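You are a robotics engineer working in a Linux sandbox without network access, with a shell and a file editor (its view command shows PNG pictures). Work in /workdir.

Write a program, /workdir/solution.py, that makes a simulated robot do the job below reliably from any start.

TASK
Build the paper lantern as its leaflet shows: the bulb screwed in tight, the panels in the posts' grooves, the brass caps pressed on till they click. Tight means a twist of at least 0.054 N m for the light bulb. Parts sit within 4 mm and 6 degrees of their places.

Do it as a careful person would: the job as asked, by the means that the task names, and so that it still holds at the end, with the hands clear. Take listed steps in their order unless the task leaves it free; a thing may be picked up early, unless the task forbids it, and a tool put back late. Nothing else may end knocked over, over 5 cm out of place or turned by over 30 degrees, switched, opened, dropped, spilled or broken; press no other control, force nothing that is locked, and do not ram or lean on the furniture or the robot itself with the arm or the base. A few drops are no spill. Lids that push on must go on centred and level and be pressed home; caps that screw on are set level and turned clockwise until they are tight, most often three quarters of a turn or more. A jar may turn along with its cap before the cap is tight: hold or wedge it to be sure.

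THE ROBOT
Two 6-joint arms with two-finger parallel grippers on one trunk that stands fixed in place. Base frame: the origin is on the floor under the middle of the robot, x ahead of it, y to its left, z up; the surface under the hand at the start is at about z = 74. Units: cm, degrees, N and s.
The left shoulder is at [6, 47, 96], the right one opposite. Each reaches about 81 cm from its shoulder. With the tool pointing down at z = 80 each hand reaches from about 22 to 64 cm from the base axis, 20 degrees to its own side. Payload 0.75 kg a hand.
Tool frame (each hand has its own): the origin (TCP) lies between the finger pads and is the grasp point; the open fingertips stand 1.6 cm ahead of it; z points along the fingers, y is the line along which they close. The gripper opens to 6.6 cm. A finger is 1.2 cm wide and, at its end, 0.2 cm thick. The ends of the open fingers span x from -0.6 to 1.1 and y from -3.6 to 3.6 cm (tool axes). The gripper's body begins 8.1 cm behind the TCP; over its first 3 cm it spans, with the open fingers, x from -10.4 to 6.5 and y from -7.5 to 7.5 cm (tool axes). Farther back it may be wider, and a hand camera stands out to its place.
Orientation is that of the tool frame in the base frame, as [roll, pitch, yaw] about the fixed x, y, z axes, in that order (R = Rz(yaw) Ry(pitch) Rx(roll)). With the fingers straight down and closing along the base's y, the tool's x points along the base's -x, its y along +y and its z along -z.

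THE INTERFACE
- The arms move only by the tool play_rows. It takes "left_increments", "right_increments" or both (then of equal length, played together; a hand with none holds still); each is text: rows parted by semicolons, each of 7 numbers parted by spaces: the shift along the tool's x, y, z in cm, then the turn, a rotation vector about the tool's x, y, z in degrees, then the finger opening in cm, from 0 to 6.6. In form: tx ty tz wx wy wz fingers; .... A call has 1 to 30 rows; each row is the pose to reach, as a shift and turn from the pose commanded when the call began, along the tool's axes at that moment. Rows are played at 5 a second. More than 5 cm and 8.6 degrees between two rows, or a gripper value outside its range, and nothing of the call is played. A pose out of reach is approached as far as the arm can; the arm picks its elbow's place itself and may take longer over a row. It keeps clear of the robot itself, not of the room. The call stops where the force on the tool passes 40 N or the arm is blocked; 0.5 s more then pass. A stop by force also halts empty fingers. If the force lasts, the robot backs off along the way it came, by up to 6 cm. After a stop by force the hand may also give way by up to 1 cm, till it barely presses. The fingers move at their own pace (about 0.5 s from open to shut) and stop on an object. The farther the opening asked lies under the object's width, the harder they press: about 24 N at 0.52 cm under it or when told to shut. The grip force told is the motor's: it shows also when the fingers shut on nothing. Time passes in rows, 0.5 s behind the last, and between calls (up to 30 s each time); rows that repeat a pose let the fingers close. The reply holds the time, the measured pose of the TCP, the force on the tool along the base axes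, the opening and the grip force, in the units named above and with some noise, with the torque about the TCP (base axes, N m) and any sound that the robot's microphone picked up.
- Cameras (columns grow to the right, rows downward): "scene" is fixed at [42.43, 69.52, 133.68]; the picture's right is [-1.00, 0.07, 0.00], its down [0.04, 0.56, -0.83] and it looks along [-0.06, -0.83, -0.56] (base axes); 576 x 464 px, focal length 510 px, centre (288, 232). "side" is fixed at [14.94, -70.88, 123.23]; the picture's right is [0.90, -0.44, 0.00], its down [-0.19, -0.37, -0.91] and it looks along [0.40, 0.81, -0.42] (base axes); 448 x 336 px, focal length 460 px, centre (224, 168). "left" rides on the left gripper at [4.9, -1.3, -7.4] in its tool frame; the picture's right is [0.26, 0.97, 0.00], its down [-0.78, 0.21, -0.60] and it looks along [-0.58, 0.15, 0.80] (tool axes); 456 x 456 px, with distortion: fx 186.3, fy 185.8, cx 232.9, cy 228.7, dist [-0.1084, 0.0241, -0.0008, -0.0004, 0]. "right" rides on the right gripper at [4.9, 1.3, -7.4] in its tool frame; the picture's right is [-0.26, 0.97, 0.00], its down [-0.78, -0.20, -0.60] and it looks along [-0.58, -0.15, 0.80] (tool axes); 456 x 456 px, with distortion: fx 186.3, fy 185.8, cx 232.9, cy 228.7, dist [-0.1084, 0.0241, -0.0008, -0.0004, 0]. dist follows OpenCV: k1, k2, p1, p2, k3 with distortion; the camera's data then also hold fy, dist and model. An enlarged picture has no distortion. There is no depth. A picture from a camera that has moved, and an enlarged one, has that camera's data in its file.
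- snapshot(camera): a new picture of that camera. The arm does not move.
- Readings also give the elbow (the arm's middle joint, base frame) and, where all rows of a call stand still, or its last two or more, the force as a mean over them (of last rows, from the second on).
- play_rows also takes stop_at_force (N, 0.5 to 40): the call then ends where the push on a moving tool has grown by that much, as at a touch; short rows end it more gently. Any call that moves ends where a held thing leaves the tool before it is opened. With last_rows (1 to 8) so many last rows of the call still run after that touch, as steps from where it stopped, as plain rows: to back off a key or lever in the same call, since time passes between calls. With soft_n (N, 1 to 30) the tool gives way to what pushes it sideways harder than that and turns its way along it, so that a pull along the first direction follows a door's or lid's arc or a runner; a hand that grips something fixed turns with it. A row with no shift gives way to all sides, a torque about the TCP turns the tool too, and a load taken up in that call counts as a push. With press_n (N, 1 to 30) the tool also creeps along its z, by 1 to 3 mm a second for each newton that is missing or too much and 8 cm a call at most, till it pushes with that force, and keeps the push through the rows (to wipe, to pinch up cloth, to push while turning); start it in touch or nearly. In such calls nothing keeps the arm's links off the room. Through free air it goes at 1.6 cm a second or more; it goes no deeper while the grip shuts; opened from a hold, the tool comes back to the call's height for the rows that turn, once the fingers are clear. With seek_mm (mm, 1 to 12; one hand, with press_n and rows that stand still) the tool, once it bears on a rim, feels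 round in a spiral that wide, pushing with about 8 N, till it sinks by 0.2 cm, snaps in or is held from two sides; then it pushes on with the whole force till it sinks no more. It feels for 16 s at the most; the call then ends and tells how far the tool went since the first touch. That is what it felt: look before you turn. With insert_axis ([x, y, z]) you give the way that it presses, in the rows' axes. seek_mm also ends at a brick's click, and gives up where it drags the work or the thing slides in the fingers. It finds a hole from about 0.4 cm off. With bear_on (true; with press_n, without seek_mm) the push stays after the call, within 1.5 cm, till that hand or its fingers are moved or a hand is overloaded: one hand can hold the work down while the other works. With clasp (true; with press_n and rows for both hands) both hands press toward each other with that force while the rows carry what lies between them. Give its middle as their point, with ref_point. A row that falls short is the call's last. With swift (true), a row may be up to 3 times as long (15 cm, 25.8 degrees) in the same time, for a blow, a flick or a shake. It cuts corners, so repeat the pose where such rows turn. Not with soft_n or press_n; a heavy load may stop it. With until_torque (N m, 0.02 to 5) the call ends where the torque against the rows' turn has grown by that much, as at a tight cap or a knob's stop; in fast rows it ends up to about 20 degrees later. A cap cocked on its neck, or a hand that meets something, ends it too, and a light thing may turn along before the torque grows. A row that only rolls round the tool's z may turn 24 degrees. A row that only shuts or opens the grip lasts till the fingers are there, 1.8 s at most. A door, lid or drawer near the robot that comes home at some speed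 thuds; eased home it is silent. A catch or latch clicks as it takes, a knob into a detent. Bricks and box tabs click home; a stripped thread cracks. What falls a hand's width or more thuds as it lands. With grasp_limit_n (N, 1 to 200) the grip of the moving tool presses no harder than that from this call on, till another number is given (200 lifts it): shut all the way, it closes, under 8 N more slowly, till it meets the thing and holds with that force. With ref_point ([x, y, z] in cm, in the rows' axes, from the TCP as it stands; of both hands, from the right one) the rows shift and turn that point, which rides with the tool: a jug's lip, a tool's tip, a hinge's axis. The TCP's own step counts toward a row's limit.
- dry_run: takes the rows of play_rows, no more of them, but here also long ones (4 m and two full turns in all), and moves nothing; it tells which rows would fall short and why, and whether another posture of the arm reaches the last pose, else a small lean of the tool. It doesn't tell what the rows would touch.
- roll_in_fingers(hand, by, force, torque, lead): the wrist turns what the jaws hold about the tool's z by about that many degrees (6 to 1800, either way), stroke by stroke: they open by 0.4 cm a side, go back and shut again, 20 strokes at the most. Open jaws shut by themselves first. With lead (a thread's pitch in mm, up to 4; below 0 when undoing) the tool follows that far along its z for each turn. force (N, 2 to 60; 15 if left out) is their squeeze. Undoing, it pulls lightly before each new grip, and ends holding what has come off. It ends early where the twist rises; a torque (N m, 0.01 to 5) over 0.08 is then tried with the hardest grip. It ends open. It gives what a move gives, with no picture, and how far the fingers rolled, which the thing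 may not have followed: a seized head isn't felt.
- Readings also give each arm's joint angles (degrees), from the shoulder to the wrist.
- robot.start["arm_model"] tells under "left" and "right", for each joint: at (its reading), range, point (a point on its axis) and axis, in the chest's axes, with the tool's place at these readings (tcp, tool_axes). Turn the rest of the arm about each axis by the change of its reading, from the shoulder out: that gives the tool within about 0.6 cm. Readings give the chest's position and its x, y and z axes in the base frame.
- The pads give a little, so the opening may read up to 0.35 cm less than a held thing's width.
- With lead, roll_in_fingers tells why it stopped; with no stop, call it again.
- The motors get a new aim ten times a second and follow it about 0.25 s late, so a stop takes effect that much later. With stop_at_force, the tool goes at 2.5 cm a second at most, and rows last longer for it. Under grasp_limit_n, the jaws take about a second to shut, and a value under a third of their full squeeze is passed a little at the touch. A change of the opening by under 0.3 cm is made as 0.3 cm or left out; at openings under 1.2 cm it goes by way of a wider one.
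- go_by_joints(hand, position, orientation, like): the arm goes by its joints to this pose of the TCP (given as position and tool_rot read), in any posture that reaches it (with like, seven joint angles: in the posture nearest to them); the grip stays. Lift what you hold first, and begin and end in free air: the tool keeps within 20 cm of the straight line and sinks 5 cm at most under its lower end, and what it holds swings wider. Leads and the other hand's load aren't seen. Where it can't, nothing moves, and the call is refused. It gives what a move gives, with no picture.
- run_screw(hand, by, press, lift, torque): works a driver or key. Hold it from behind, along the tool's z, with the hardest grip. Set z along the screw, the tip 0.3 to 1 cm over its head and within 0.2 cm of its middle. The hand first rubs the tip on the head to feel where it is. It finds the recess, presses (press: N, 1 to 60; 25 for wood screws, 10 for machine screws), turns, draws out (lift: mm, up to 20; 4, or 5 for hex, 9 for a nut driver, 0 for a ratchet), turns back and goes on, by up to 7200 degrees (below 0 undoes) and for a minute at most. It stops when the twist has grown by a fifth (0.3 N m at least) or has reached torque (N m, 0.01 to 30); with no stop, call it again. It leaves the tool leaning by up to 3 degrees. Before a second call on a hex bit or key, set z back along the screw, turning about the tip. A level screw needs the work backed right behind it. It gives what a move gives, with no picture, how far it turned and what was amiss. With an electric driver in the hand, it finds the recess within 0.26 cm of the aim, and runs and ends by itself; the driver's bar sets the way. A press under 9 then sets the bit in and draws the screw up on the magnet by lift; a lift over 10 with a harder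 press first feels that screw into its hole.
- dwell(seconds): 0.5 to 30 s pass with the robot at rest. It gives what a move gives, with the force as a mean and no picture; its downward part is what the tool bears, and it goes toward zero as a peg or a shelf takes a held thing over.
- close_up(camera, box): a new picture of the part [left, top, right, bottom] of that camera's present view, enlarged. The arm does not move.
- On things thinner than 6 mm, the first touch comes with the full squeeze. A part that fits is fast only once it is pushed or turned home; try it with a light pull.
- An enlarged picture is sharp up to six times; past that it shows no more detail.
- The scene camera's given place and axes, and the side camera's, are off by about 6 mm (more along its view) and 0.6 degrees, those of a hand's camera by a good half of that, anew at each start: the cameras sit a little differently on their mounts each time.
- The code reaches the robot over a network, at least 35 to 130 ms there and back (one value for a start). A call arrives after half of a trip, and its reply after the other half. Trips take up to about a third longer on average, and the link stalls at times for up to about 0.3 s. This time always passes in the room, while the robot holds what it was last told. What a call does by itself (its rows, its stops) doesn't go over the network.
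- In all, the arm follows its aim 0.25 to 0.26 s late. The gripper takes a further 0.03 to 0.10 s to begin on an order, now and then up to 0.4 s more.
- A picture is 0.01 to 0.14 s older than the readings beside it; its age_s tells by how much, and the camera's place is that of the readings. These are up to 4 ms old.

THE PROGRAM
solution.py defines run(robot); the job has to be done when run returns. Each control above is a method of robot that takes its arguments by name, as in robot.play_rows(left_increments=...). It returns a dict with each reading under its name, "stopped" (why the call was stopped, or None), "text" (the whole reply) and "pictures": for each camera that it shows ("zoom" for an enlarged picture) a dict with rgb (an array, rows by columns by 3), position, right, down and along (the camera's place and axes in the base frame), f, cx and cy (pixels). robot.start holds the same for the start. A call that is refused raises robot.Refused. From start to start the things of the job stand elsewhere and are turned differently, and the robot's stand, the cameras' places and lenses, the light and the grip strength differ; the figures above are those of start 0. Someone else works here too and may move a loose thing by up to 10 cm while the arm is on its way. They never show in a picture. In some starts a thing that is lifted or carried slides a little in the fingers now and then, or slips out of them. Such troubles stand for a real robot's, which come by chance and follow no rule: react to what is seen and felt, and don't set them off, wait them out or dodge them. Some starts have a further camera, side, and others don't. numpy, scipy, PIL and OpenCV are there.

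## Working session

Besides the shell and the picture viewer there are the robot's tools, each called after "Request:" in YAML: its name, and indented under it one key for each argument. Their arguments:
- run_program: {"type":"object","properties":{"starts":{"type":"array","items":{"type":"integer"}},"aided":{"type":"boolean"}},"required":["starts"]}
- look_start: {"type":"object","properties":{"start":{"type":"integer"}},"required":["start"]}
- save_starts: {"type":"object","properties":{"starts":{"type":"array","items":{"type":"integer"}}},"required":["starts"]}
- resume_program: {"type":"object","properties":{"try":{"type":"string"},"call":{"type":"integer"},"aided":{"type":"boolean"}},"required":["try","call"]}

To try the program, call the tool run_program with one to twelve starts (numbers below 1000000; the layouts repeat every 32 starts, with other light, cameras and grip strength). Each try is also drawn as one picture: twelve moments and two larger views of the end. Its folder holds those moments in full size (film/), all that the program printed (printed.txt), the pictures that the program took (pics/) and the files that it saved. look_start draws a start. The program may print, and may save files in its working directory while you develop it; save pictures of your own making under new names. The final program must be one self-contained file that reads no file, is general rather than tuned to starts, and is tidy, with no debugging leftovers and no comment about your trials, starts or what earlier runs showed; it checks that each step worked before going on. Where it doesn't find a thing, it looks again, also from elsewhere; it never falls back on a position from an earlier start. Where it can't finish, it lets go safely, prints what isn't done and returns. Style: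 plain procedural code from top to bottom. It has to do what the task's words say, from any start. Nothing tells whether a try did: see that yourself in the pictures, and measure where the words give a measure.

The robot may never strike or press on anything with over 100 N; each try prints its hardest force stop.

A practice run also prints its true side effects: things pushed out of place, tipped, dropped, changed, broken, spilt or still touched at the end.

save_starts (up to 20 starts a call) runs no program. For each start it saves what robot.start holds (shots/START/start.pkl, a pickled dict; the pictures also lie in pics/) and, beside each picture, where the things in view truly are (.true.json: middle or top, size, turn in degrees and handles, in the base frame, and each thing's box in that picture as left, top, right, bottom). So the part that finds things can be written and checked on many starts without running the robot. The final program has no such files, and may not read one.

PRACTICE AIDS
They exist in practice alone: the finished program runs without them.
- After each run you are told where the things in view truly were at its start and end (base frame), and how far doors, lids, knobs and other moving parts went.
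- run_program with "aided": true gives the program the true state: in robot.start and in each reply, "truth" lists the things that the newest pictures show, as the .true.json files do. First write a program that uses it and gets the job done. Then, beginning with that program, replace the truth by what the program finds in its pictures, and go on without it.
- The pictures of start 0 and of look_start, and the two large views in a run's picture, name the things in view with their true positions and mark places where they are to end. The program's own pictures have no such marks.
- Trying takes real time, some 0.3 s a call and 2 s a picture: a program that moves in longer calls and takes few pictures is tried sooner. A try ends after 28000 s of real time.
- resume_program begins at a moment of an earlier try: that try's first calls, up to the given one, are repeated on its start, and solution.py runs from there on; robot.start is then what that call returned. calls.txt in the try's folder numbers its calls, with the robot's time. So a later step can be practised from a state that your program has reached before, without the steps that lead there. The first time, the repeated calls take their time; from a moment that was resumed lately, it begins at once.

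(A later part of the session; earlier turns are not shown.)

```bash
cd /workdir && ls && cat build.py && cat mockall && wc -l src/* solution.py
```

```text
__pycache__
build.py
dev
devutil.py
lg
mockall
mockshow
mont.py
pics
runs
shots
solution.py
src
start0
sub.py
vw
"""build.py            -> final solution.py
build.py dev/x.py ..  -> development build with the harness and these scripts appended"""
import sys,glob
text=''.join(open(f).read() for f in sorted(glob.glob('/workdir/src/*.py')))
if len(sys.argv)>1:
    text+='\n'+''.join(open(f).read()+'\n' for f in ['/workdir/dev/tools.py','/workdir/dev/harness.py']+sys.argv[1:])
compile(text,'solution.py','exec');open('/workdir/solution.py','w').write(text);print(len(text.splitlines()),'lines')
#!/bin/bash
# mockall a b c ... : runs the mock on two cores
cd /workdir; printf '%s\n' "$@" | V=1 OMP_NUM_THREADS=1 xargs -P2 -n1 python3 dev/mock.py 2>&1 | sed -E 's/(!! Trouble: [^.]*\. )\1+/\1x /g' | sort -n
   180 src/a_geometry.py
   162 src/b_shapes.py
   231 src/c_edges.py
   188 src/d_estimate.py
   253 src/e_motion.py
   225 src/f_looking.py
   425 src/g_finding.py
   197 src/h_grips.py
   265 src/i_handling.py
   374 src/j_steps.py
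   263 src/k_site.py
   191 src/l_job.py
  2954 solution.py
  5908 total
```

```bash
cd /workdir && timeout 560 ./mockall 0 2 | cut -c1-900
```

```text
0 t55 len4024 SITE (45.5,6.5|0) -20.1 t11 R:base(30,79)>[46,7](30,75) R:bulb(11,-108)>[40,-12](11,90) R:bulb(19,-90)>(-60,90) L:post 3(40,0)>(40,0) R:post 1(40,0)>(40,90) L:post 4(20,0)>(20,-90) L:post 2(30,0)>(30,-90) L:panel 3(-20,-90)>(-20,0) L:panel 2(-20,-90)>(-20,-90) L:panel 1(-50,-90)>(-50,-90) L:panel 4(-50,-90)>(-50,0) R:frame(10,92)>[50,-12](10,0) R:frame(50,0)>(50,90) R:cap 1(20,-159)>(-70,30) R:cap 4(-40,17)>(50,90) L:cap 3(-20,-174)>(70,-75) R:cap 2(30,-7)>[41,-8](30,150) L:cap 2(40,-15)>(-50,-90) !! The lantern is built.
2 t61 len4291 SITE (45.5,6.5|0) -22.8 t13 L:base(15,-22)>[45,7](15,15) R:bulb(29,-69)>(-50,90) L:post 3(40,0)>(40,0) R:post 1(40,0)>(40,90) L:post 2(20,90)>(20,-90) L:post 4(30,-90)>(30,-90) L:panel 3(-20,-90)>(-20,0) L:panel 2(-20,-90)>(-20,-90) L:panel 1(-50,-90)>(-50,-90) L:panel 4(-50,-90)>(-50,0) R:frame(10,83)>[53,-16](10,0) R:frame(50,0)>(50,90) R:cap 2(-30,-156)>(60,75) R:cap 1(10,-155)>[35,-4](10,0) L:cap 1(30,0)>(-60,-90) R:cap 3(0,-167)>[54,-18](0,-127) R:cap 3(40,-30)>(-50,0) R:cap 4(50,51)>[51,-13](50,-30) R:cap 4(30,60)>(-60,30) !! The lantern is built.
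```

```bash
cd /workdir && cat src/a_geometry.py src/b_shapes.py src/c_edges.py
```

```text
"""Builds the paper lantern: bulb, posts, panels, top frame, caps.

Lengths are in cm and angles in radians unless a name says otherwise. Poses are 4 x 4 matrices, or
stacks of them; a twist is a shift followed by a rotation vector. All that is known about the arms,
the cameras and the parts is kept in one dict, the cell.
"""
import itertools

import cv2
import numpy as np
from scipy.sparse.csgraph import dijkstra
from scipy.spatial import cKDTree
from scipy.spatial.transform import Rotation

DEG = np.pi / 180
TABLE = 74.0
HANDS = ("left", "right")
OTHER = {"left": "right", "right": "left"}
X, Y, Z = np.eye(3)


def insist(condition, trouble):
    """A step that cannot go on says why; it is then begun again from how things are."""
    if not condition:
        raise RuntimeError(trouble)


# ---------------------------------------------------------------- poses

def shift(x, y, z):
    pose = np.zeros(np.broadcast(x, y, z).shape + (4, 4)) + np.eye(4)
    pose[..., 0, 3], pose[..., 1, 3], pose[..., 2, 3] = x, y, z
    return pose


def turn_about(axis, angle):
    pose = np.zeros(np.shape(angle) + (4, 4)) + np.eye(4)
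    a, b = (axis + 1) % 3, (axis + 2) % 3
    pose[..., a, a] = pose[..., b, b] = np.cos(angle)
    pose[..., b, a], pose[..., a, b] = np.sin(angle), -np.sin(angle)
    return pose


def turn_x(angle):
    return turn_about(0, angle)


def turn_y(angle):
    return turn_about(1, angle)


def turn_z(angle):
    return turn_about(2, angle)


def inverse(pose):
    result = np.zeros_like(pose)
    result[..., :3, :3] = np.swapaxes(pose[..., :3, :3], -1, -2)
    result[..., :3, 3:] = -result[..., :3, :3] @ pose[..., :3, 3:]
    result[..., 3, 3] = 1
    return result


def apply(pose, points):
    """The points, given in the axes of a pose, in those of its parent; a stack of poses takes rows of points."""
    points = np.asarray(points, float)
    origin = pose[..., None, :3, 3] if pose.ndim > 2 and points.ndim > 1 else pose[..., :3, 3]
    return points @ np.swapaxes(pose[..., :3, :3], -1, -2) + origin


def from_twist(twist):
    pose = np.eye(4)
    pose[:3, :3] = cv2.Rodrigues(np.array(twist[3:], float))[0]
    pose[:3, 3] = twist[:3]
    return pose


def to_twist(pose):
    rot = pose[:3, :3]
    axis = np.array([rot[2, 1] - rot[1, 2], rot[0, 2] - rot[2, 0], rot[1, 0] - rot[0, 1]]) / 2
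    sine, cosine = np.linalg.norm(axis), (np.trace(rot) - 1) / 2
    if sine < 1e-3 and cosine < 0:
        return np.r_[pose[:3, 3], cv2.Rodrigues(rot)[0].ravel()]
    return np.r_[pose[:3, 3], axis * np.arctan2(sine, cosine) / max(sine, 1e-12)]


def adjoint(pose):
    """Carries a twist from the pose's own axes to its parent's."""
    x, y, z = pose[:3, 3]
    result = np.zeros((6, 6))
    result[:3, :3] = result[3:, 3:] = pose[:3, :3]
    result[:3, 3:] = np.array([[0, -z, y], [z, 0, -x], [-y, x, 0]]) @ pose[:3, :3]
    return result


def unit(vectors):
    return vectors / np.maximum(np.linalg.norm(vectors, axis=-1, keepdims=True), 1e-12)


def wrap(angle, period=2 * np.pi):
    return (angle + period / 2) % period - period / 2


def heading(vector):
    return np.arctan2(vector[..., 1], vector[..., 0])


def combinations(*values):
    """One flat array for each list of values; together they hold every combination."""
    return [grid.ravel() for grid in np.meshgrid(*values, indexing="ij")]


def flat_pose(x, y, yaw, z=TABLE):
    return shift(x, y, z) @ turn_z(yaw)


def levelled(pose, z):
    return flat_pose(pose[0, 3], pose[1, 3], heading(pose[:3, 0]), z)


def tool_turn(azimuth, lean):
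    """Fingers down, their tips leaning toward the azimuth. A lean over zero has the hand camera on the low side."""
    return turn_z(azimuth) @ turn_y(np.pi - lean)


def between(start, end, parts):
    """Poses on the straight way from one pose to another."""
    twist = to_twist(inverse(start) @ end)
    return np.array([start @ from_twist(twist * part) for part in parts])


# ---------------------------------------------------------------- the arms' joints

SHOULDER = {"left": shift(6, 47, 96), "right": shift(6, -47, 96)}
JOINT_SIGN = {"left": np.array([-1, 1, 1, -1, 1, -1]), "right": np.ones(6)}
JOINT_RANGE = DEG * np.array([[-150, -80, 23, -150, 11, -172], [150, 70.5, 168, 150, 124, 172]])
JOINT_ENDS = DEG * np.array([[-174, -103, 12, -174, 1, -174], [174, 69.9, 177, 174, 125.9, 174]])
ELBOW, FOREARM, HAND_LENGTH = np.array([5.955, 0, 30.0]), 30.0, 19.975


def link_poses(shoulder, q):
    """The frames of the six joints, then that of the tool."""
    waist = shoulder @ turn_z(q[..., 0])
    upper = waist @ turn_y(q[..., 1])
    elbow = upper @ shift(*ELBOW) @ turn_y(q[..., 2])
    fore = elbow @ shift(0, 0, FOREARM) @ turn_z(q[..., 3])
    wrist = fore @ turn_y(q[..., 4])
    roll = wrist @ turn_z(q[..., 5])
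    return waist, upper, elbow, fore, wrist, roll, roll @ shift(0, 0, HAND_LENGTH)


def forward(shoulder, q):
    return link_poses(shoulder, q)[6]


def joint_twists(links):
    """Columns: the twist of each joint in the base frame."""
    axes = np.array([link[:3, k] for link, k in zip(links, (2, 1, 1, 2, 1, 2))])
    points = np.array([link[:3, 3] for link in links[:6]])
    return np.c_[np.cross(points, axes), axes].T


def posture(shoulder, pose):
    """The joint angles for a tool pose, elbow up and wrist bent forward. Out of reach, the arm is straight."""
    pose = inverse(shoulder) @ pose
    wrist = pose[..., :3, 3] - HAND_LENGTH * pose[..., :3, 2]
    upper, crook = np.linalg.norm(ELBOW), np.arctan2(ELBOW[0], ELBOW[2])
    cosine = np.clip(((wrist ** 2).sum(-1) - upper ** 2 - FOREARM ** 2) / (2 * upper * FOREARM), -1, 1)
    bend = np.arccos(cosine)
    waist = heading(wrist)
    pitch = (np.arctan2(np.hypot(wrist[..., 0], wrist[..., 1]), wrist[..., 2])
             - np.arctan2(FOREARM * np.sin(bend), upper + FOREARM * cosine))
    rot = turn_y(-pitch - bend) @ turn_z(-waist) @ pose
    return np.stack([waist, pitch - crook, bend + crook, np.arctan2(rot[..., 1, 2], rot[..., 0, 2]),
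                     np.arccos(np.clip(rot[..., 2, 2], -1, 1)), np.arctan2(rot[..., 2, 1], -rot[..., 2, 0])], -1)


def joint_room(q):
    """How far the joint that is nearest to the end of its range is from that end."""
    return np.minimum(q - JOINT_RANGE[0], JOINT_RANGE[1] - q).min(-1)


# ---------------------------------------------------------------- the shapes of the parts
# A shape has lines (two ends and the normals of the two faces that meet there), perhaps the profile
# of a turned body, and boxes (low and high corner) that it fills. Each part stands on its z = 0.

CORNERS = np.array([(1, 1), (-1, 1), (-1, -1), (1, -1)])
PITCH = 5.44
BASE_TOP, HOLE_FLOOR, SOCKET_TOP = 2.8, 0.8, 4.78
POST_SHOULDER, POST_TIP = 15.48, 17.6
PANEL_HALF, PANEL_HEIGHT = 4.9, 13.4
PLATE, HANDLE_LOW, HANDLE_TOP = 1.0, 3.22, 4.63
POST_TOP = HOLE_FLOOR + POST_SHOULDER
KNOB, KNOB_HEIGHT = 0.85, 1.85
SLOTS = {**{f"post {k + 1}": shift(0, y, 0) for k, y in enumerate((-7.8, -2.6, 2.6, 7.8))},
         **{f"panel {k + 1}": flat_pose(x, 4.5, np.pi / 2, 0.4) for k, x in enumerate((12, 16, 20, 24))}}


def outline(points, normal):
    points = np.array(points, float)
    return [(start, end, normal, normal) for start, end in zip(points, np.roll(points, -1, 0))]


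def circle(x, y, z, radius, normal=Z):
    angles = np.arange(20) * np.pi / 10
    return outline([(x + 1.008 * radius * np.cos(a), y + 1.008 * radius * np.sin(a), z) for a in angles], normal)


def prism(points, low, high):
    """The edges of an upright prism whose cross-section runs anticlockwise."""
    points = np.c_[points, np.zeros(len(points))]
    ends = np.roll(points, -1, 0)
    normals = unit(np.cross(ends - points, Z))
    lines = []
    for start, end, normal, before in zip(points, ends, normals, np.roll(normals, 1, 0)):
        lines.append((start + high * Z, end + high * Z, normal, Z))
        lines.append((start + low * Z, end + low * Z, normal, -Z))
        if np.cross(before, normal)[2] > 0:
            lines.append((start + low * Z, start + high * Z, before, normal))
    return lines


def block(x, y, low, high):
    return (-x, -y, low), (x, y, high)


def make_shape(lines, solid, profile=None, more_boxes=()):
    return {"lines": np.array(lines, float).reshape(-1, 4, 3), "solid": np.array(solid, float).reshape(-1, 2, 3),
            "profile": None if profile is None else np.array(profile, float),
            "boxes": np.array(list(solid) + list(more_boxes), float).reshape(-1, 2, 3)}


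def base_shape():
    lines = prism(7.0 * CORNERS, 0.035, 2.71) + circle(0, 0, SOCKET_TOP, 0.935)
    for corner in CORNERS:
        lines += outline(np.c_[PITCH * corner + 0.84 * CORNERS, [BASE_TOP] * 4], Z)
    socket = [(1.59, BASE_TOP), (1.59, SOCKET_TOP - 0.05), (0.9, SOCKET_TOP - 0.05)]
    return make_shape(lines, [block(7, 7, 0, BASE_TOP - 0.03)], socket, [block(1.5, 1.5, BASE_TOP, SOCKET_TOP)])


def post_shape(grooved=True):
    """The grooves face the post's own +x and +y."""
    half = [(0.8, -0.8)] + grooved * [(0.8, -0.303), (0.4, -0.303), (0.4, 0.303), (0.8, 0.303)]
    section = half + [(0.8, 0.8)] + [(y, x) for x, y in half[::-1]] + [(-0.8, -0.8)]
    pin = [(0.355, POST_SHOULDER), (0.355, 17.1), (0.164, POST_TIP), (0, POST_TIP)]
    return make_shape(prism(section, 0, POST_SHOULDER), [block(0.8, 0.8, 0, POST_SHOULDER)], pin,
                      [block(0.33, 0.33, POST_SHOULDER, POST_TIP)])


def panel_shape():
    """The panel's own x runs along its width."""
    lines = prism(CORNERS * (PANEL_HALF, 0.25), 0, PANEL_HEIGHT)
    window = np.array([(4.23 * a, 0, PANEL_HEIGHT / 2 + 6.02 * b) for a, b in CORNERS])
    for start, end in zip(window, np.roll(window, -1, 0)):
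        inward = unit(np.cross(end - start, Y))
        lines.append((start, end, inward, inward))
    lines += outline(window + 0.25 * Y, Y) + outline(window - 0.25 * Y, -Y)
    return make_shape(lines, [], None, [block(PANEL_HALF, 0.25, 0, PANEL_HEIGHT)])


def frame_shape():
    """The handle runs along the frame's own x."""
    lines = prism(6.7 * CORNERS, 0, PLATE) + prism(4.125 * CORNERS[::-1], 0, PLATE)
    lines += prism(CORNERS * (5.74, 0.61), HANDLE_LOW, HANDLE_TOP)
    boxes = [block(5.74, 0.61, HANDLE_LOW, HANDLE_TOP)]
    for a, b in CORNERS:
        lines += circle(PITCH * a, PITCH * b, PLATE, 0.425) + circle(PITCH * a, PITCH * b, 0, 0.425, -Z)
    for low, high in ((4.125, 6.7), (-6.7, -4.125)):
        boxes += [((low, -6.7, 0), (high, 6.7, PLATE)), ((-6.7, low, 0), (6.7, high, PLATE)),
                  ((0.9 * (low + high) / 2 - 0.6, -0.5, PLATE), (0.9 * (low + high) / 2 + 0.6, 0.5, HANDLE_LOW))]
    return make_shape(lines, boxes)


def racks_shape():
    """The racks of the posts and the panels. They are known by the outlines of what stands in them."""
    lines, solid = [], []
    for name, place in SLOTS.items():
        half, top = ((0.8, 0.8), POST_SHOULDER) if "post" in name else ((0.25, PANEL_HALF), PANEL_HEIGHT + 0.4)
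        lines += prism(place[:2, 3] + CORNERS * half, 2.2, top)
        solid.append((np.r_[place[:2, 3] - half, 0], np.r_[place[:2, 3] + half, top]))
    wood = [block(2.05, 10.6, 0, 2.2), ((9.9, -1, 0), (26.1, 10, 0.4)), ((10.8, 0.5, 0.4), (25.2, 8.5, 2.5))]
    return dict(make_shape(lines, solid), boxes=np.array(wood))


def cap_shape():
    profile = [(0, 0), (0.76, 0), (0.85, 0.09), (0.85, 1.19), (0.6, 1.39), (0.85, 1.85), (0.62, 2.34), (0.05, 2.71),
               (0, 2.71)]
    return make_shape(circle(0, 0, 0, 0.49, -Z), [], profile, [block(0.8, 0.8, 0, 2.6)])


def bulb_shape():
    profile = [(0, 0), (0.3, 0.07), (0.62, 0.3), (0.78, 0.55), (0.78, 1.76), (1.14, 1.76), (1.29, 2.3), (1.47, 3.63),
               (1.74, 4.87), (1.74, 5.84), (1.25, 6.9), (0.45, 7.33), (0, 7.38)]
    return make_shape([], [], profile, [block(0.75, 0.75, 0, 1.76), block(1.35, 1.35, 1.76, 3.6),
                                        block(1.65, 1.65, 3.6, 7.2)])


SHAPES = {"base": base_shape(), "post": post_shape(), "panel": panel_shape(), "frame": frame_shape(),
          "cap": cap_shape(), "bulb": bulb_shape(), "racks": racks_shape()}
PLAIN_POST = post_shape(False)
GROOVE_LINE = make_shape([((0.8, 0, 2.5), (0.8, 0, POST_SHOULDER - 0.3), X, X)], [])


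def kind_of(name):
    return name.rstrip("0123456789 ")


def shape_of(name):
    return SHAPES[kind_of(name)]


# ---------------------------------------------------------------- the shape of an arm

FINGER_TIP = 1.55
TIPS = np.array([0.3, 0, FINGER_TIP])
HAND_BODY = np.array([((-2.5, -7.5, -11.2), (3.2, 7.5, -8.1)), ((-3, -3, -18), (3.5, 3, -11.2)),
                      ((-10.8, -2.6, -15), (-2.5, 2.6, -9))])
CAMERA_STALK = np.array([((3.2, 0.1, -10), (6.3, 2.5, -6.3))])
ARM_LINKS = {1: [((-2.5, -3.5, 0), (2.5, 3.5, 30)), ((-2.5, -3.5, 27), (9, 3.5, 33))],
             2: [((-2.6, -3.3, 0), (2.6, 3.3, 30))], 4: [((-2.8, -3, -2.5), (2.8, 3, 4))]}


def mirrored(boxes):
    return np.sort(boxes * (1, -1, 1), axis=1)


def finger_bodies(tool, opening, slices=(0, 0.5, 1.2, 2.4, 4.2, 9.7)):
    """Both fingers as steps: they widen and thicken from the tip back."""
    finger = np.array([((-0.3 - 0.31 * taper, 0, FINGER_TIP - back),
                        (0.9 + 0.34 * taper, 0.2 + 0.33 * taper, FINGER_TIP - front))
                       for front, back, taper in zip(slices, slices[1:], np.minimum(slices[1:], 6.6))])
    return [(tool @ shift(0, opening / 2, 0), finger), (tool @ shift(0, -opening / 2, 0), mirrored(finger))]


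def body_boxes(hand):
    return np.concatenate([HAND_BODY, CAMERA_STALK if hand == "right" else mirrored(CAMERA_STALK)])


def arm_bodies(hand, links, opening):
    """The arm as bodies: each a pose with the boxes that it carries."""
    return ([(links[k], np.array(boxes, float)) for k, boxes in ARM_LINKS.items()]
            + [(links[6], body_boxes(hand))] + finger_bodies(links[6], opening))


# ---------------------------------------------------------------- matching a shape to the edges in a picture

BINS = 8
GAMMA = 2.0


def to_pixels(view, points):
    """Pixels of points that are given in the camera's axes."""
    flat = points[..., :2] / np.maximum(points[..., 2:], 0.5)
    if view["dist"] is not None:
        squared = np.minimum((flat ** 2).sum(-1, keepdims=True), 5.0)
        flat = flat * (1 + view["dist"][0] * squared + view["dist"][1] * squared ** 2)
    return flat * view["focal"] + view["centre"]


def inside_picture(view, points, border=3):
    pixels = to_pixels(view, points)
    return (points[..., 2] > 1.5) & ((pixels > border) & (pixels < view["size"] - 1 - border)).all(-1)


def find_edges(view):
    """Adds the picture's edge points, and for each direction the distance to the nearest of them."""
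    light = (view["rgb"].astype(np.float32) + 6) ** GAMMA
    grey = light.mean(2)
    layers = [cv2.GaussianBlur(grey, (0, 0), 0.8),
              cv2.GaussianBlur(light[..., 0] - light[..., 1], (0, 0), 1.3) * 1.3,
              cv2.GaussianBlur(light[..., 1] - light[..., 2], (0, 0), 1.3) * 0.7]
    gx = np.array([cv2.Scharr(layer, -1, 1, 0) / 32 for layer in layers])
    gy = np.array([cv2.Scharr(layer, -1, 0, 1) / 32 for layer in layers])
    xx, yy, xy = (gx * gx).sum(0), (gy * gy).sum(0), (gx * gy).sum(0)
    strength = np.sqrt((xx + yy + np.hypot(xx - yy, 2 * xy)) / 2)
    angle = np.arctan2(2 * xy, xx - yy) / 2
    rows, columns = np.indices(grey.shape, np.float32)
    ahead, behind = (cv2.remap(strength, columns + s * np.cos(angle), rows + s * np.sin(angle), cv2.INTER_LINEAR,
                               borderMode=cv2.BORDER_REPLICATE) for s in (1, -1))
    contrast = strength / (2 * GAMMA * cv2.GaussianBlur(grey, (0, 0), 1.2) ** (1 - 0.5 / GAMMA))
    around = cv2.dilate(contrast, np.ones((7, 7), np.uint8))
    floor = max(0.07, 2.6 * np.percentile(contrast[::3, ::3], 35))
    ridge = (strength >= ahead) & (strength > behind) & (contrast > floor) & (contrast > 0.25 * around)
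    _, labels, stats, _ = cv2.connectedComponentsWithStats(ridge.astype(np.uint8))
    ridge &= stats[labels, cv2.CC_STAT_AREA] >= 7
    offset = ((ahead - behind)[ridge] / (2 * (2 * strength - ahead - behind)[ridge] + 1e-6))
    across = angle[ridge]
    view["edge points"] = np.c_[columns[ridge] + offset * np.cos(across), rows[ridge] + offset * np.sin(across)]
    view["edge tree"] = cKDTree(np.c_[view["edge points"], 2.5 * np.cos(2 * across), 2.5 * np.sin(2 * across)])
    view["edge angle"] = across
    view["distance"] = np.array([
        cv2.distanceTransform((~(ridge & (np.abs(wrap(angle - k * np.pi / BINS, np.pi)) < 19 * DEG))).astype(np.uint8),
                              cv2.DIST_L2, 3) for k in range(BINS)])


def turned_lines(profile, eye):
    """The outline of a body of revolution about z, as seen from the eye."""
    step = np.diff(profile, axis=0)
    normal = unit(np.c_[step[:, 1], -step[:, 0]])
    reach, bearing = np.hypot(eye[0], eye[1]) + 1e-9, heading(eye)
    level = normal[:, 0] * profile[:-1, 0] - normal[:, 1] * (eye[2] - profile[:-1, 1])
    cosine = level / np.where(np.abs(normal[:, 0]) < 1e-6, 1e-9, normal[:, 0] * reach)
    lines, seen = [], []
    for side in (1, -1):
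        angle = bearing + side * np.arccos(np.clip(cosine, -1, 1))
        ends = [np.c_[p[:, 0] * np.cos(angle), p[:, 0] * np.sin(angle), p[:, 1]] for p in (profile[:-1], profile[1:])]
        lines.append(np.stack(ends, 1))
        seen.append(np.abs(cosine) < 1)
    angles = np.arange(25) * np.pi / 12
    middle = angles[:-1] + np.pi / 24
    facing = normal[:, :1] * reach * np.cos(middle - bearing) > level[:, None]
    for k in range(1, len(profile) - 1):
        radius = profile[k, 0] * 1.005
        rim = np.c_[radius * np.cos(angles), radius * np.sin(angles), np.full(25, profile[k, 1])]
        lines.append(np.stack([rim[:-1], rim[1:]], 1))
        convex = normal[k - 1, 0] * normal[k, 1] > normal[k - 1, 1] * normal[k, 0]
        crease = normal[k - 1] @ normal[k] < 0.5
        seen.append(convex & ((facing[k - 1] != facing[k]) | (crease & facing[k])))
    return np.concatenate(lines), np.concatenate(seen)


def shape_lines(shape, eye):
    """All lines of a shape, and which of them face the eye."""
    lines = shape["lines"]
    sight = unit(eye - lines[:, 0])
    seen = np.maximum((sight * lines[:, 2]).sum(1), (sight * lines[:, 3]).sum(1)) > 0.04
    if shape["profile"] is None:
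        return lines[:, :2], seen
    more, more_seen = turned_lines(shape["profile"], eye)
    return np.concatenate([lines[:, :2], more]), np.r_[seen, more_seen]


def blocked(points, eye, boxes):
    """Which points lie behind or in one of the boxes (low and high corners), seen from the eye."""
    if len(boxes) == 0 or len(points) == 0:
        return np.zeros(len(points), bool)
    ray = eye - points
    ray = np.where(np.abs(ray) < 1e-9, 1e-9, ray)[:, None]
    low, high = (boxes[:, 0] - points[:, None]) / ray, (boxes[:, 1] - points[:, None]) / ray
    enter, leave = np.minimum(low, high).max(2), np.maximum(low, high).min(2)
    return ((enter < leave) & (leave > 0) & (enter < 1)).any(1)


def edge_samples(view, shape, pose, screens):
    """Points on the lines of a shape (its pose in the camera's axes) that should show in the picture.

    Screens are the things that may stand in front: each a pose in the shape's axes and its boxes.
    """
    eye = inverse(pose)[:3, 3]
    lines, seen = shape_lines(shape, eye)
    index = np.flatnonzero(seen)
    ends = to_pixels(view, apply(pose, lines[index]))
    length = np.linalg.norm(ends[:, 1] - ends[:, 0], axis=1)
    counts = np.clip(np.round(length / 4), length > 1.2, 400).astype(int)
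    line = np.repeat(index, counts)
    part = (np.arange(len(line)) - np.repeat(np.cumsum(counts) - counts, counts) + 0.5) / np.repeat(counts, counts)
    points = lines[line, 0] + part[:, None] * (lines[line, 1] - lines[line, 0])
    keep = inside_picture(view, apply(pose, points))
    points, line = points[keep], line[keep]
    keep = ~blocked(points, eye, shape["solid"] + np.array([[0.06], [-0.06]]))
    if shape["profile"] is not None:
        radius, height = shape["profile"].T
        probes = points[:, None] + unit(eye - points)[:, None] * np.geomspace(0.15, 12, 24)[:, None]
        limit = np.interp(probes[..., 2], height, radius, left=0, right=0)
        keep &= ~(np.hypot(probes[..., 0], probes[..., 1]) < limit - 0.05).any(1)
    for screen, boxes in screens:
        back = inverse(screen)
        keep &= ~blocked(apply(back, points), apply(back, eye), boxes)
    points, line = points[keep], line[keep]
    return points, unit(lines[line, 1] - lines[line, 0]), line


def sample_motion(view, pose, points, tangents):
    """The samples' pixels, the direction across their lines, and how the pixels move with a twist of the shape."""
    seen = apply(pose, points)
    pixels = to_pixels(view, seen)
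    slope = np.stack([to_pixels(view, seen + 1e-3 * pose[:3, k]) - pixels for k in range(3)], 2) * 1e3
    along = unit((slope @ tangents[:, :, None])[..., 0])
    motion = np.concatenate([slope, np.cross(points[:, None], slope)], 2)
    return pixels, np.c_[-along[:, 1], along[:, 0]], motion


def edge_gaps(view, pixels, normals, places):
    """For each row of places (the samples' pixels under one guess), the distances to edges that run the same way."""
    bins = np.round(np.arctan2(normals[:, 1], normals[:, 0]) * BINS / np.pi).astype(int) % BINS
    width, height = view["size"]
    columns, rows = (places[..., 0] + 0.5).astype(np.int32), (places[..., 1] + 0.5).astype(np.int32)
    outside = (columns < 0) | (columns >= width) | (rows < 0) | (rows >= height)
    index = (bins * height + np.clip(rows, 0, height - 1)) * width + np.clip(columns, 0, width - 1)
    return np.where(outside, 50, view["distance"].ravel()[index])


def search_twists(view, pixels, normals, motion, spread, count=4):
    """The few twists, within the spread (a covariance), that lay the samples best on the edges."""
    rng = np.random.default_rng(0)
    pick = np.linspace(0, len(pixels) - 1, min(len(pixels), 140)).astype(int)
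    pixels, normals, motion = pixels[pick], normals[pick], motion[pick]
    root = np.linalg.cholesky(spread)
    _, sizes, modes = np.linalg.svd((normals[:, None] @ motion)[:, 0] @ root, full_matrices=False)
    sizes = sizes / np.sqrt(len(pick)) + 1e-6
    basis = root @ modes.T
    moves = (motion @ basis).reshape(-1, 6).T.astype(np.float32)
    scale = 1.5
    while np.prod(np.maximum(1, 3.5 * sizes / scale)) > 3000:
        scale *= 1.15
    guesses = rng.normal(size=(3000, 6)) * np.where(sizes > 0.4 * scale, 1.3, 0.3)
    guesses[0] = 0
    while True:
        places = pixels + (guesses.astype(np.float32) @ moves).reshape(len(guesses), -1, 2)
        gaps = np.minimum(edge_gaps(view, pixels, normals, places) / (1.5 * scale), 1)
        order = np.argsort(gaps.mean(1) + 0.005 * (guesses ** 2).sum(1))[:600]
        best = []
        while len(order) and len(best) < (count if scale < 1.6 else 30):
            best.append(guesses[order[0]])
            order = order[np.linalg.norm((guesses[order] - best[-1]) * sizes, axis=1) > max(scale, 2.0)]
        if scale < 1.6:
            return [basis @ guess for guess in best]
        noise = rng.normal(size=(len(best), 1500 // len(best), 6)) * np.minimum(0.6, 0.45 * scale / sizes)
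        noise[:, 0] = 0
        guesses = (np.array(best)[:, None] + noise).reshape(-1, 6)
        scale = max(1.5, scale * 0.62)


def pixels_per_cm(view, pose, points):
    return view["focal"][0] / np.median(apply(pose, points)[:, 2])


def sample_variance(view, pose, samples):
    """The samples of one line share most of their error, so many of them tell little more than a few."""
    points, _, line = samples
    bias = 0.25 ** 2 + (0.012 * pixels_per_cm(view, pose, points)) ** 2
    return 0.5 ** 2 + bias * np.maximum(np.bincount(line)[line], 6) / 2


def settle_on_edges(view, pose, twist, samples, spread):
    """Refines a twist of the pose. Gives it with the edges' information about it and each sample's misfit."""
    points, tangents, _ = samples
    weight_of_prior, variance = np.linalg.inv(spread), sample_variance(view, pose, samples)
    for gate in np.array([4.0, 3.0, 2.2, 1.8, 1.6, 1.6]) * max(1, pixels_per_cm(view, pose, points) / 50):
        pixels, normals, motion = sample_motion(view, pose @ from_twist(twist), points, tangents)
        across = np.arctan2(normals[:, 1], normals[:, 0])
        match = view["edge tree"].query(np.c_[pixels, 2.5 * np.cos(2 * across), 2.5 * np.sin(2 * across)])[1]
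        gap = view["edge points"][match] - pixels
        misfit = (gap * normals).sum(1)
        alike = (np.abs(wrap(view["edge angle"][match] - across, np.pi)) < 28 * DEG) & (np.hypot(*gap.T) < gate + 1)
        agree = alike * np.maximum(1 - (misfit / gate) ** 2, 0) ** 2
        rows = (normals[:, None] @ motion)[:, 0]
        weights = agree / variance
        information = rows.T @ (rows * weights[:, None])
        twist = twist + np.linalg.solve(information + weight_of_prior,
                                        rows.T @ (weights * misfit) - weight_of_prior @ twist)
    return twist, information, agree, match


def match_shape(view, shape, pose, spread, screens=()):
    """Finds a shape near its expected pose in the camera's axes. Gives None where too little of it is in view."""
    if "distance" not in view:
        find_edges(view)
    samples = edge_samples(view, shape, pose, screens)
    if len(samples[0]) < 16 or len(view["edge points"]) < 16:
        return None
    fits = []
    for twist in search_twists(view, *sample_motion(view, pose, *samples[:2]), spread):
        twist, _, agree, _ = settle_on_edges(view, pose, twist, samples, spread)
        fits.append((agree.mean() - 0.005 * twist @ np.linalg.solve(spread, twist), twist))
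    twist = max(fits, key=lambda fit: fit[0])[1]
    back = inverse(from_twist(twist))
    samples = edge_samples(view, shape, pose @ from_twist(twist), [(back @ s, boxes) for s, boxes in screens])
    if len(samples[0]) < 16:
        return None
    twist, information, agree, match = settle_on_edges(view, pose, twist, samples, spread)
    return {"twist": twist, "information": information, "quality": agree.mean(), "count": len(agree),
            "surprise": twist @ np.linalg.solve(spread, twist), "samples": samples, "agree": agree, "match": match}
```

```bash
cd /workdir && grep -n "edge_gaps" src/* && grep -n "^def parts\|^def shoulder\|^def screens\|^def gaps\|^def slot" src/* && grep -n "shoulder(\|screens(\| gaps(\|(gaps(\|slot(\|parts(" src/* | wc -l
```

```text
src/c_edges.py:141:def edge_gaps(view, pixels, normals, places):
src/c_edges.py:168:        gaps = np.minimum(edge_gaps(view, pixels, normals, places) / (1.5 * scale), 1)
src/d_estimate.py:18:def slot(cell, name):
src/d_estimate.py:62:def parts(cell, *kinds):
src/d_estimate.py:70:def shoulder(cell, hand):
src/e_motion.py:16:def gaps(moving, fixed, far=FAR):
src/f_looking.py:9:def screens(cell, camera, name):
71
```

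```bash
cd /workdir && sed -i 's/def edge_gaps(view, pixels, normals, places)/def edge_gaps(view, normals, places)/; s/gaps = np.minimum(edge_gaps(view, pixels, normals, places) \/ (1.5 \* scale), 1)/misfits = np.minimum(edge_gaps(view, normals, places) \/ (1.5 * scale), 1)/; s/order = np.argsort(gaps.mean(1) + 0.005/order = np.argsort(misfits.mean(1) + 0.005/' src/c_edges.py && sed -n 165,172p src/c_edges.py && python3 build.py && timeout 500 ./mockall 1 3 | cut -c1-100,600-900; cp -r src /tmp/src_037
```

```text
    guesses[0] = 0
    while True:
        places = pixels + (guesses.astype(np.float32) @ moves).reshape(len(guesses), -1, 2)
        misfits = np.minimum(edge_gaps(view, normals, places) / (1.5 * scale), 1)
        order = np.argsort(misfits.mean(1) + 0.005 * (guesses ** 2).sum(1))[:600]
        best = []
        while len(order) and len(best) < (count if scale < 1.6 else 30):
            best.append(guesses[order[0]])
2954 lines
1 t113 len3244 SITE (45.5,-18.0|60) -41.4 t74 R:cap 1(0,-93)>[43,-34](0,-109) R:base(0,-87)>[46,-18]
3 t88 len3677 SITE (40.5,1.5|0) -23.9 t41 R:bulb(-12,131)>[35,-18](-12,47) R:base(45,94)>[40,2](45,7
```

```bash
cd /workdir && head -c 300 solution.py && tail -30 solution.py && grep -c "harness\|checkpoint" solution.py
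```

```text
"""Builds the paper lantern: bulb, posts, panels, top frame, caps.

Lengths are in cm and angles in radians unless a name says otherwise. Poses are 4 x 4 matrices, or
stacks of them; a twist is a shift followed by a rotation vector. All that is known about the arms,
the cameras and the parts is kept                persist(cell, press_caps)
        if not open_seats(cell, kind):
            return
    raise RuntimeError(f"a {kind} keeps coming off")


def build(cell, done):
    for hand in HANDS:
        restate_aim(cell, hand)
    set_scenery(cell)
    park(cell)
    survey(cell)
    site = choose_site(cell)
    persist(cell, set_base, site)
    for kind in GOALS:
        fit_all(cell, kind)
        done.append(kind)
        if kind == "bulb":
            persist(cell, keep_site, site)


def run(robot):
    cell, done = start_cell(robot), []
    for stage, arguments in ((build, [done]), (put_back, [SHAPES]), (back_off, []), (park, [])):
        try:
            stage(cell, *arguments)
        except (RuntimeError, robot.Refused) as trouble:
            print(f"Stopped: {trouble}.")
    left = [kind for kind in GOALS if kind not in done]
    print("Not done: " + ", ".join(left) + "." if left else "The lantern is built.")
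0
```

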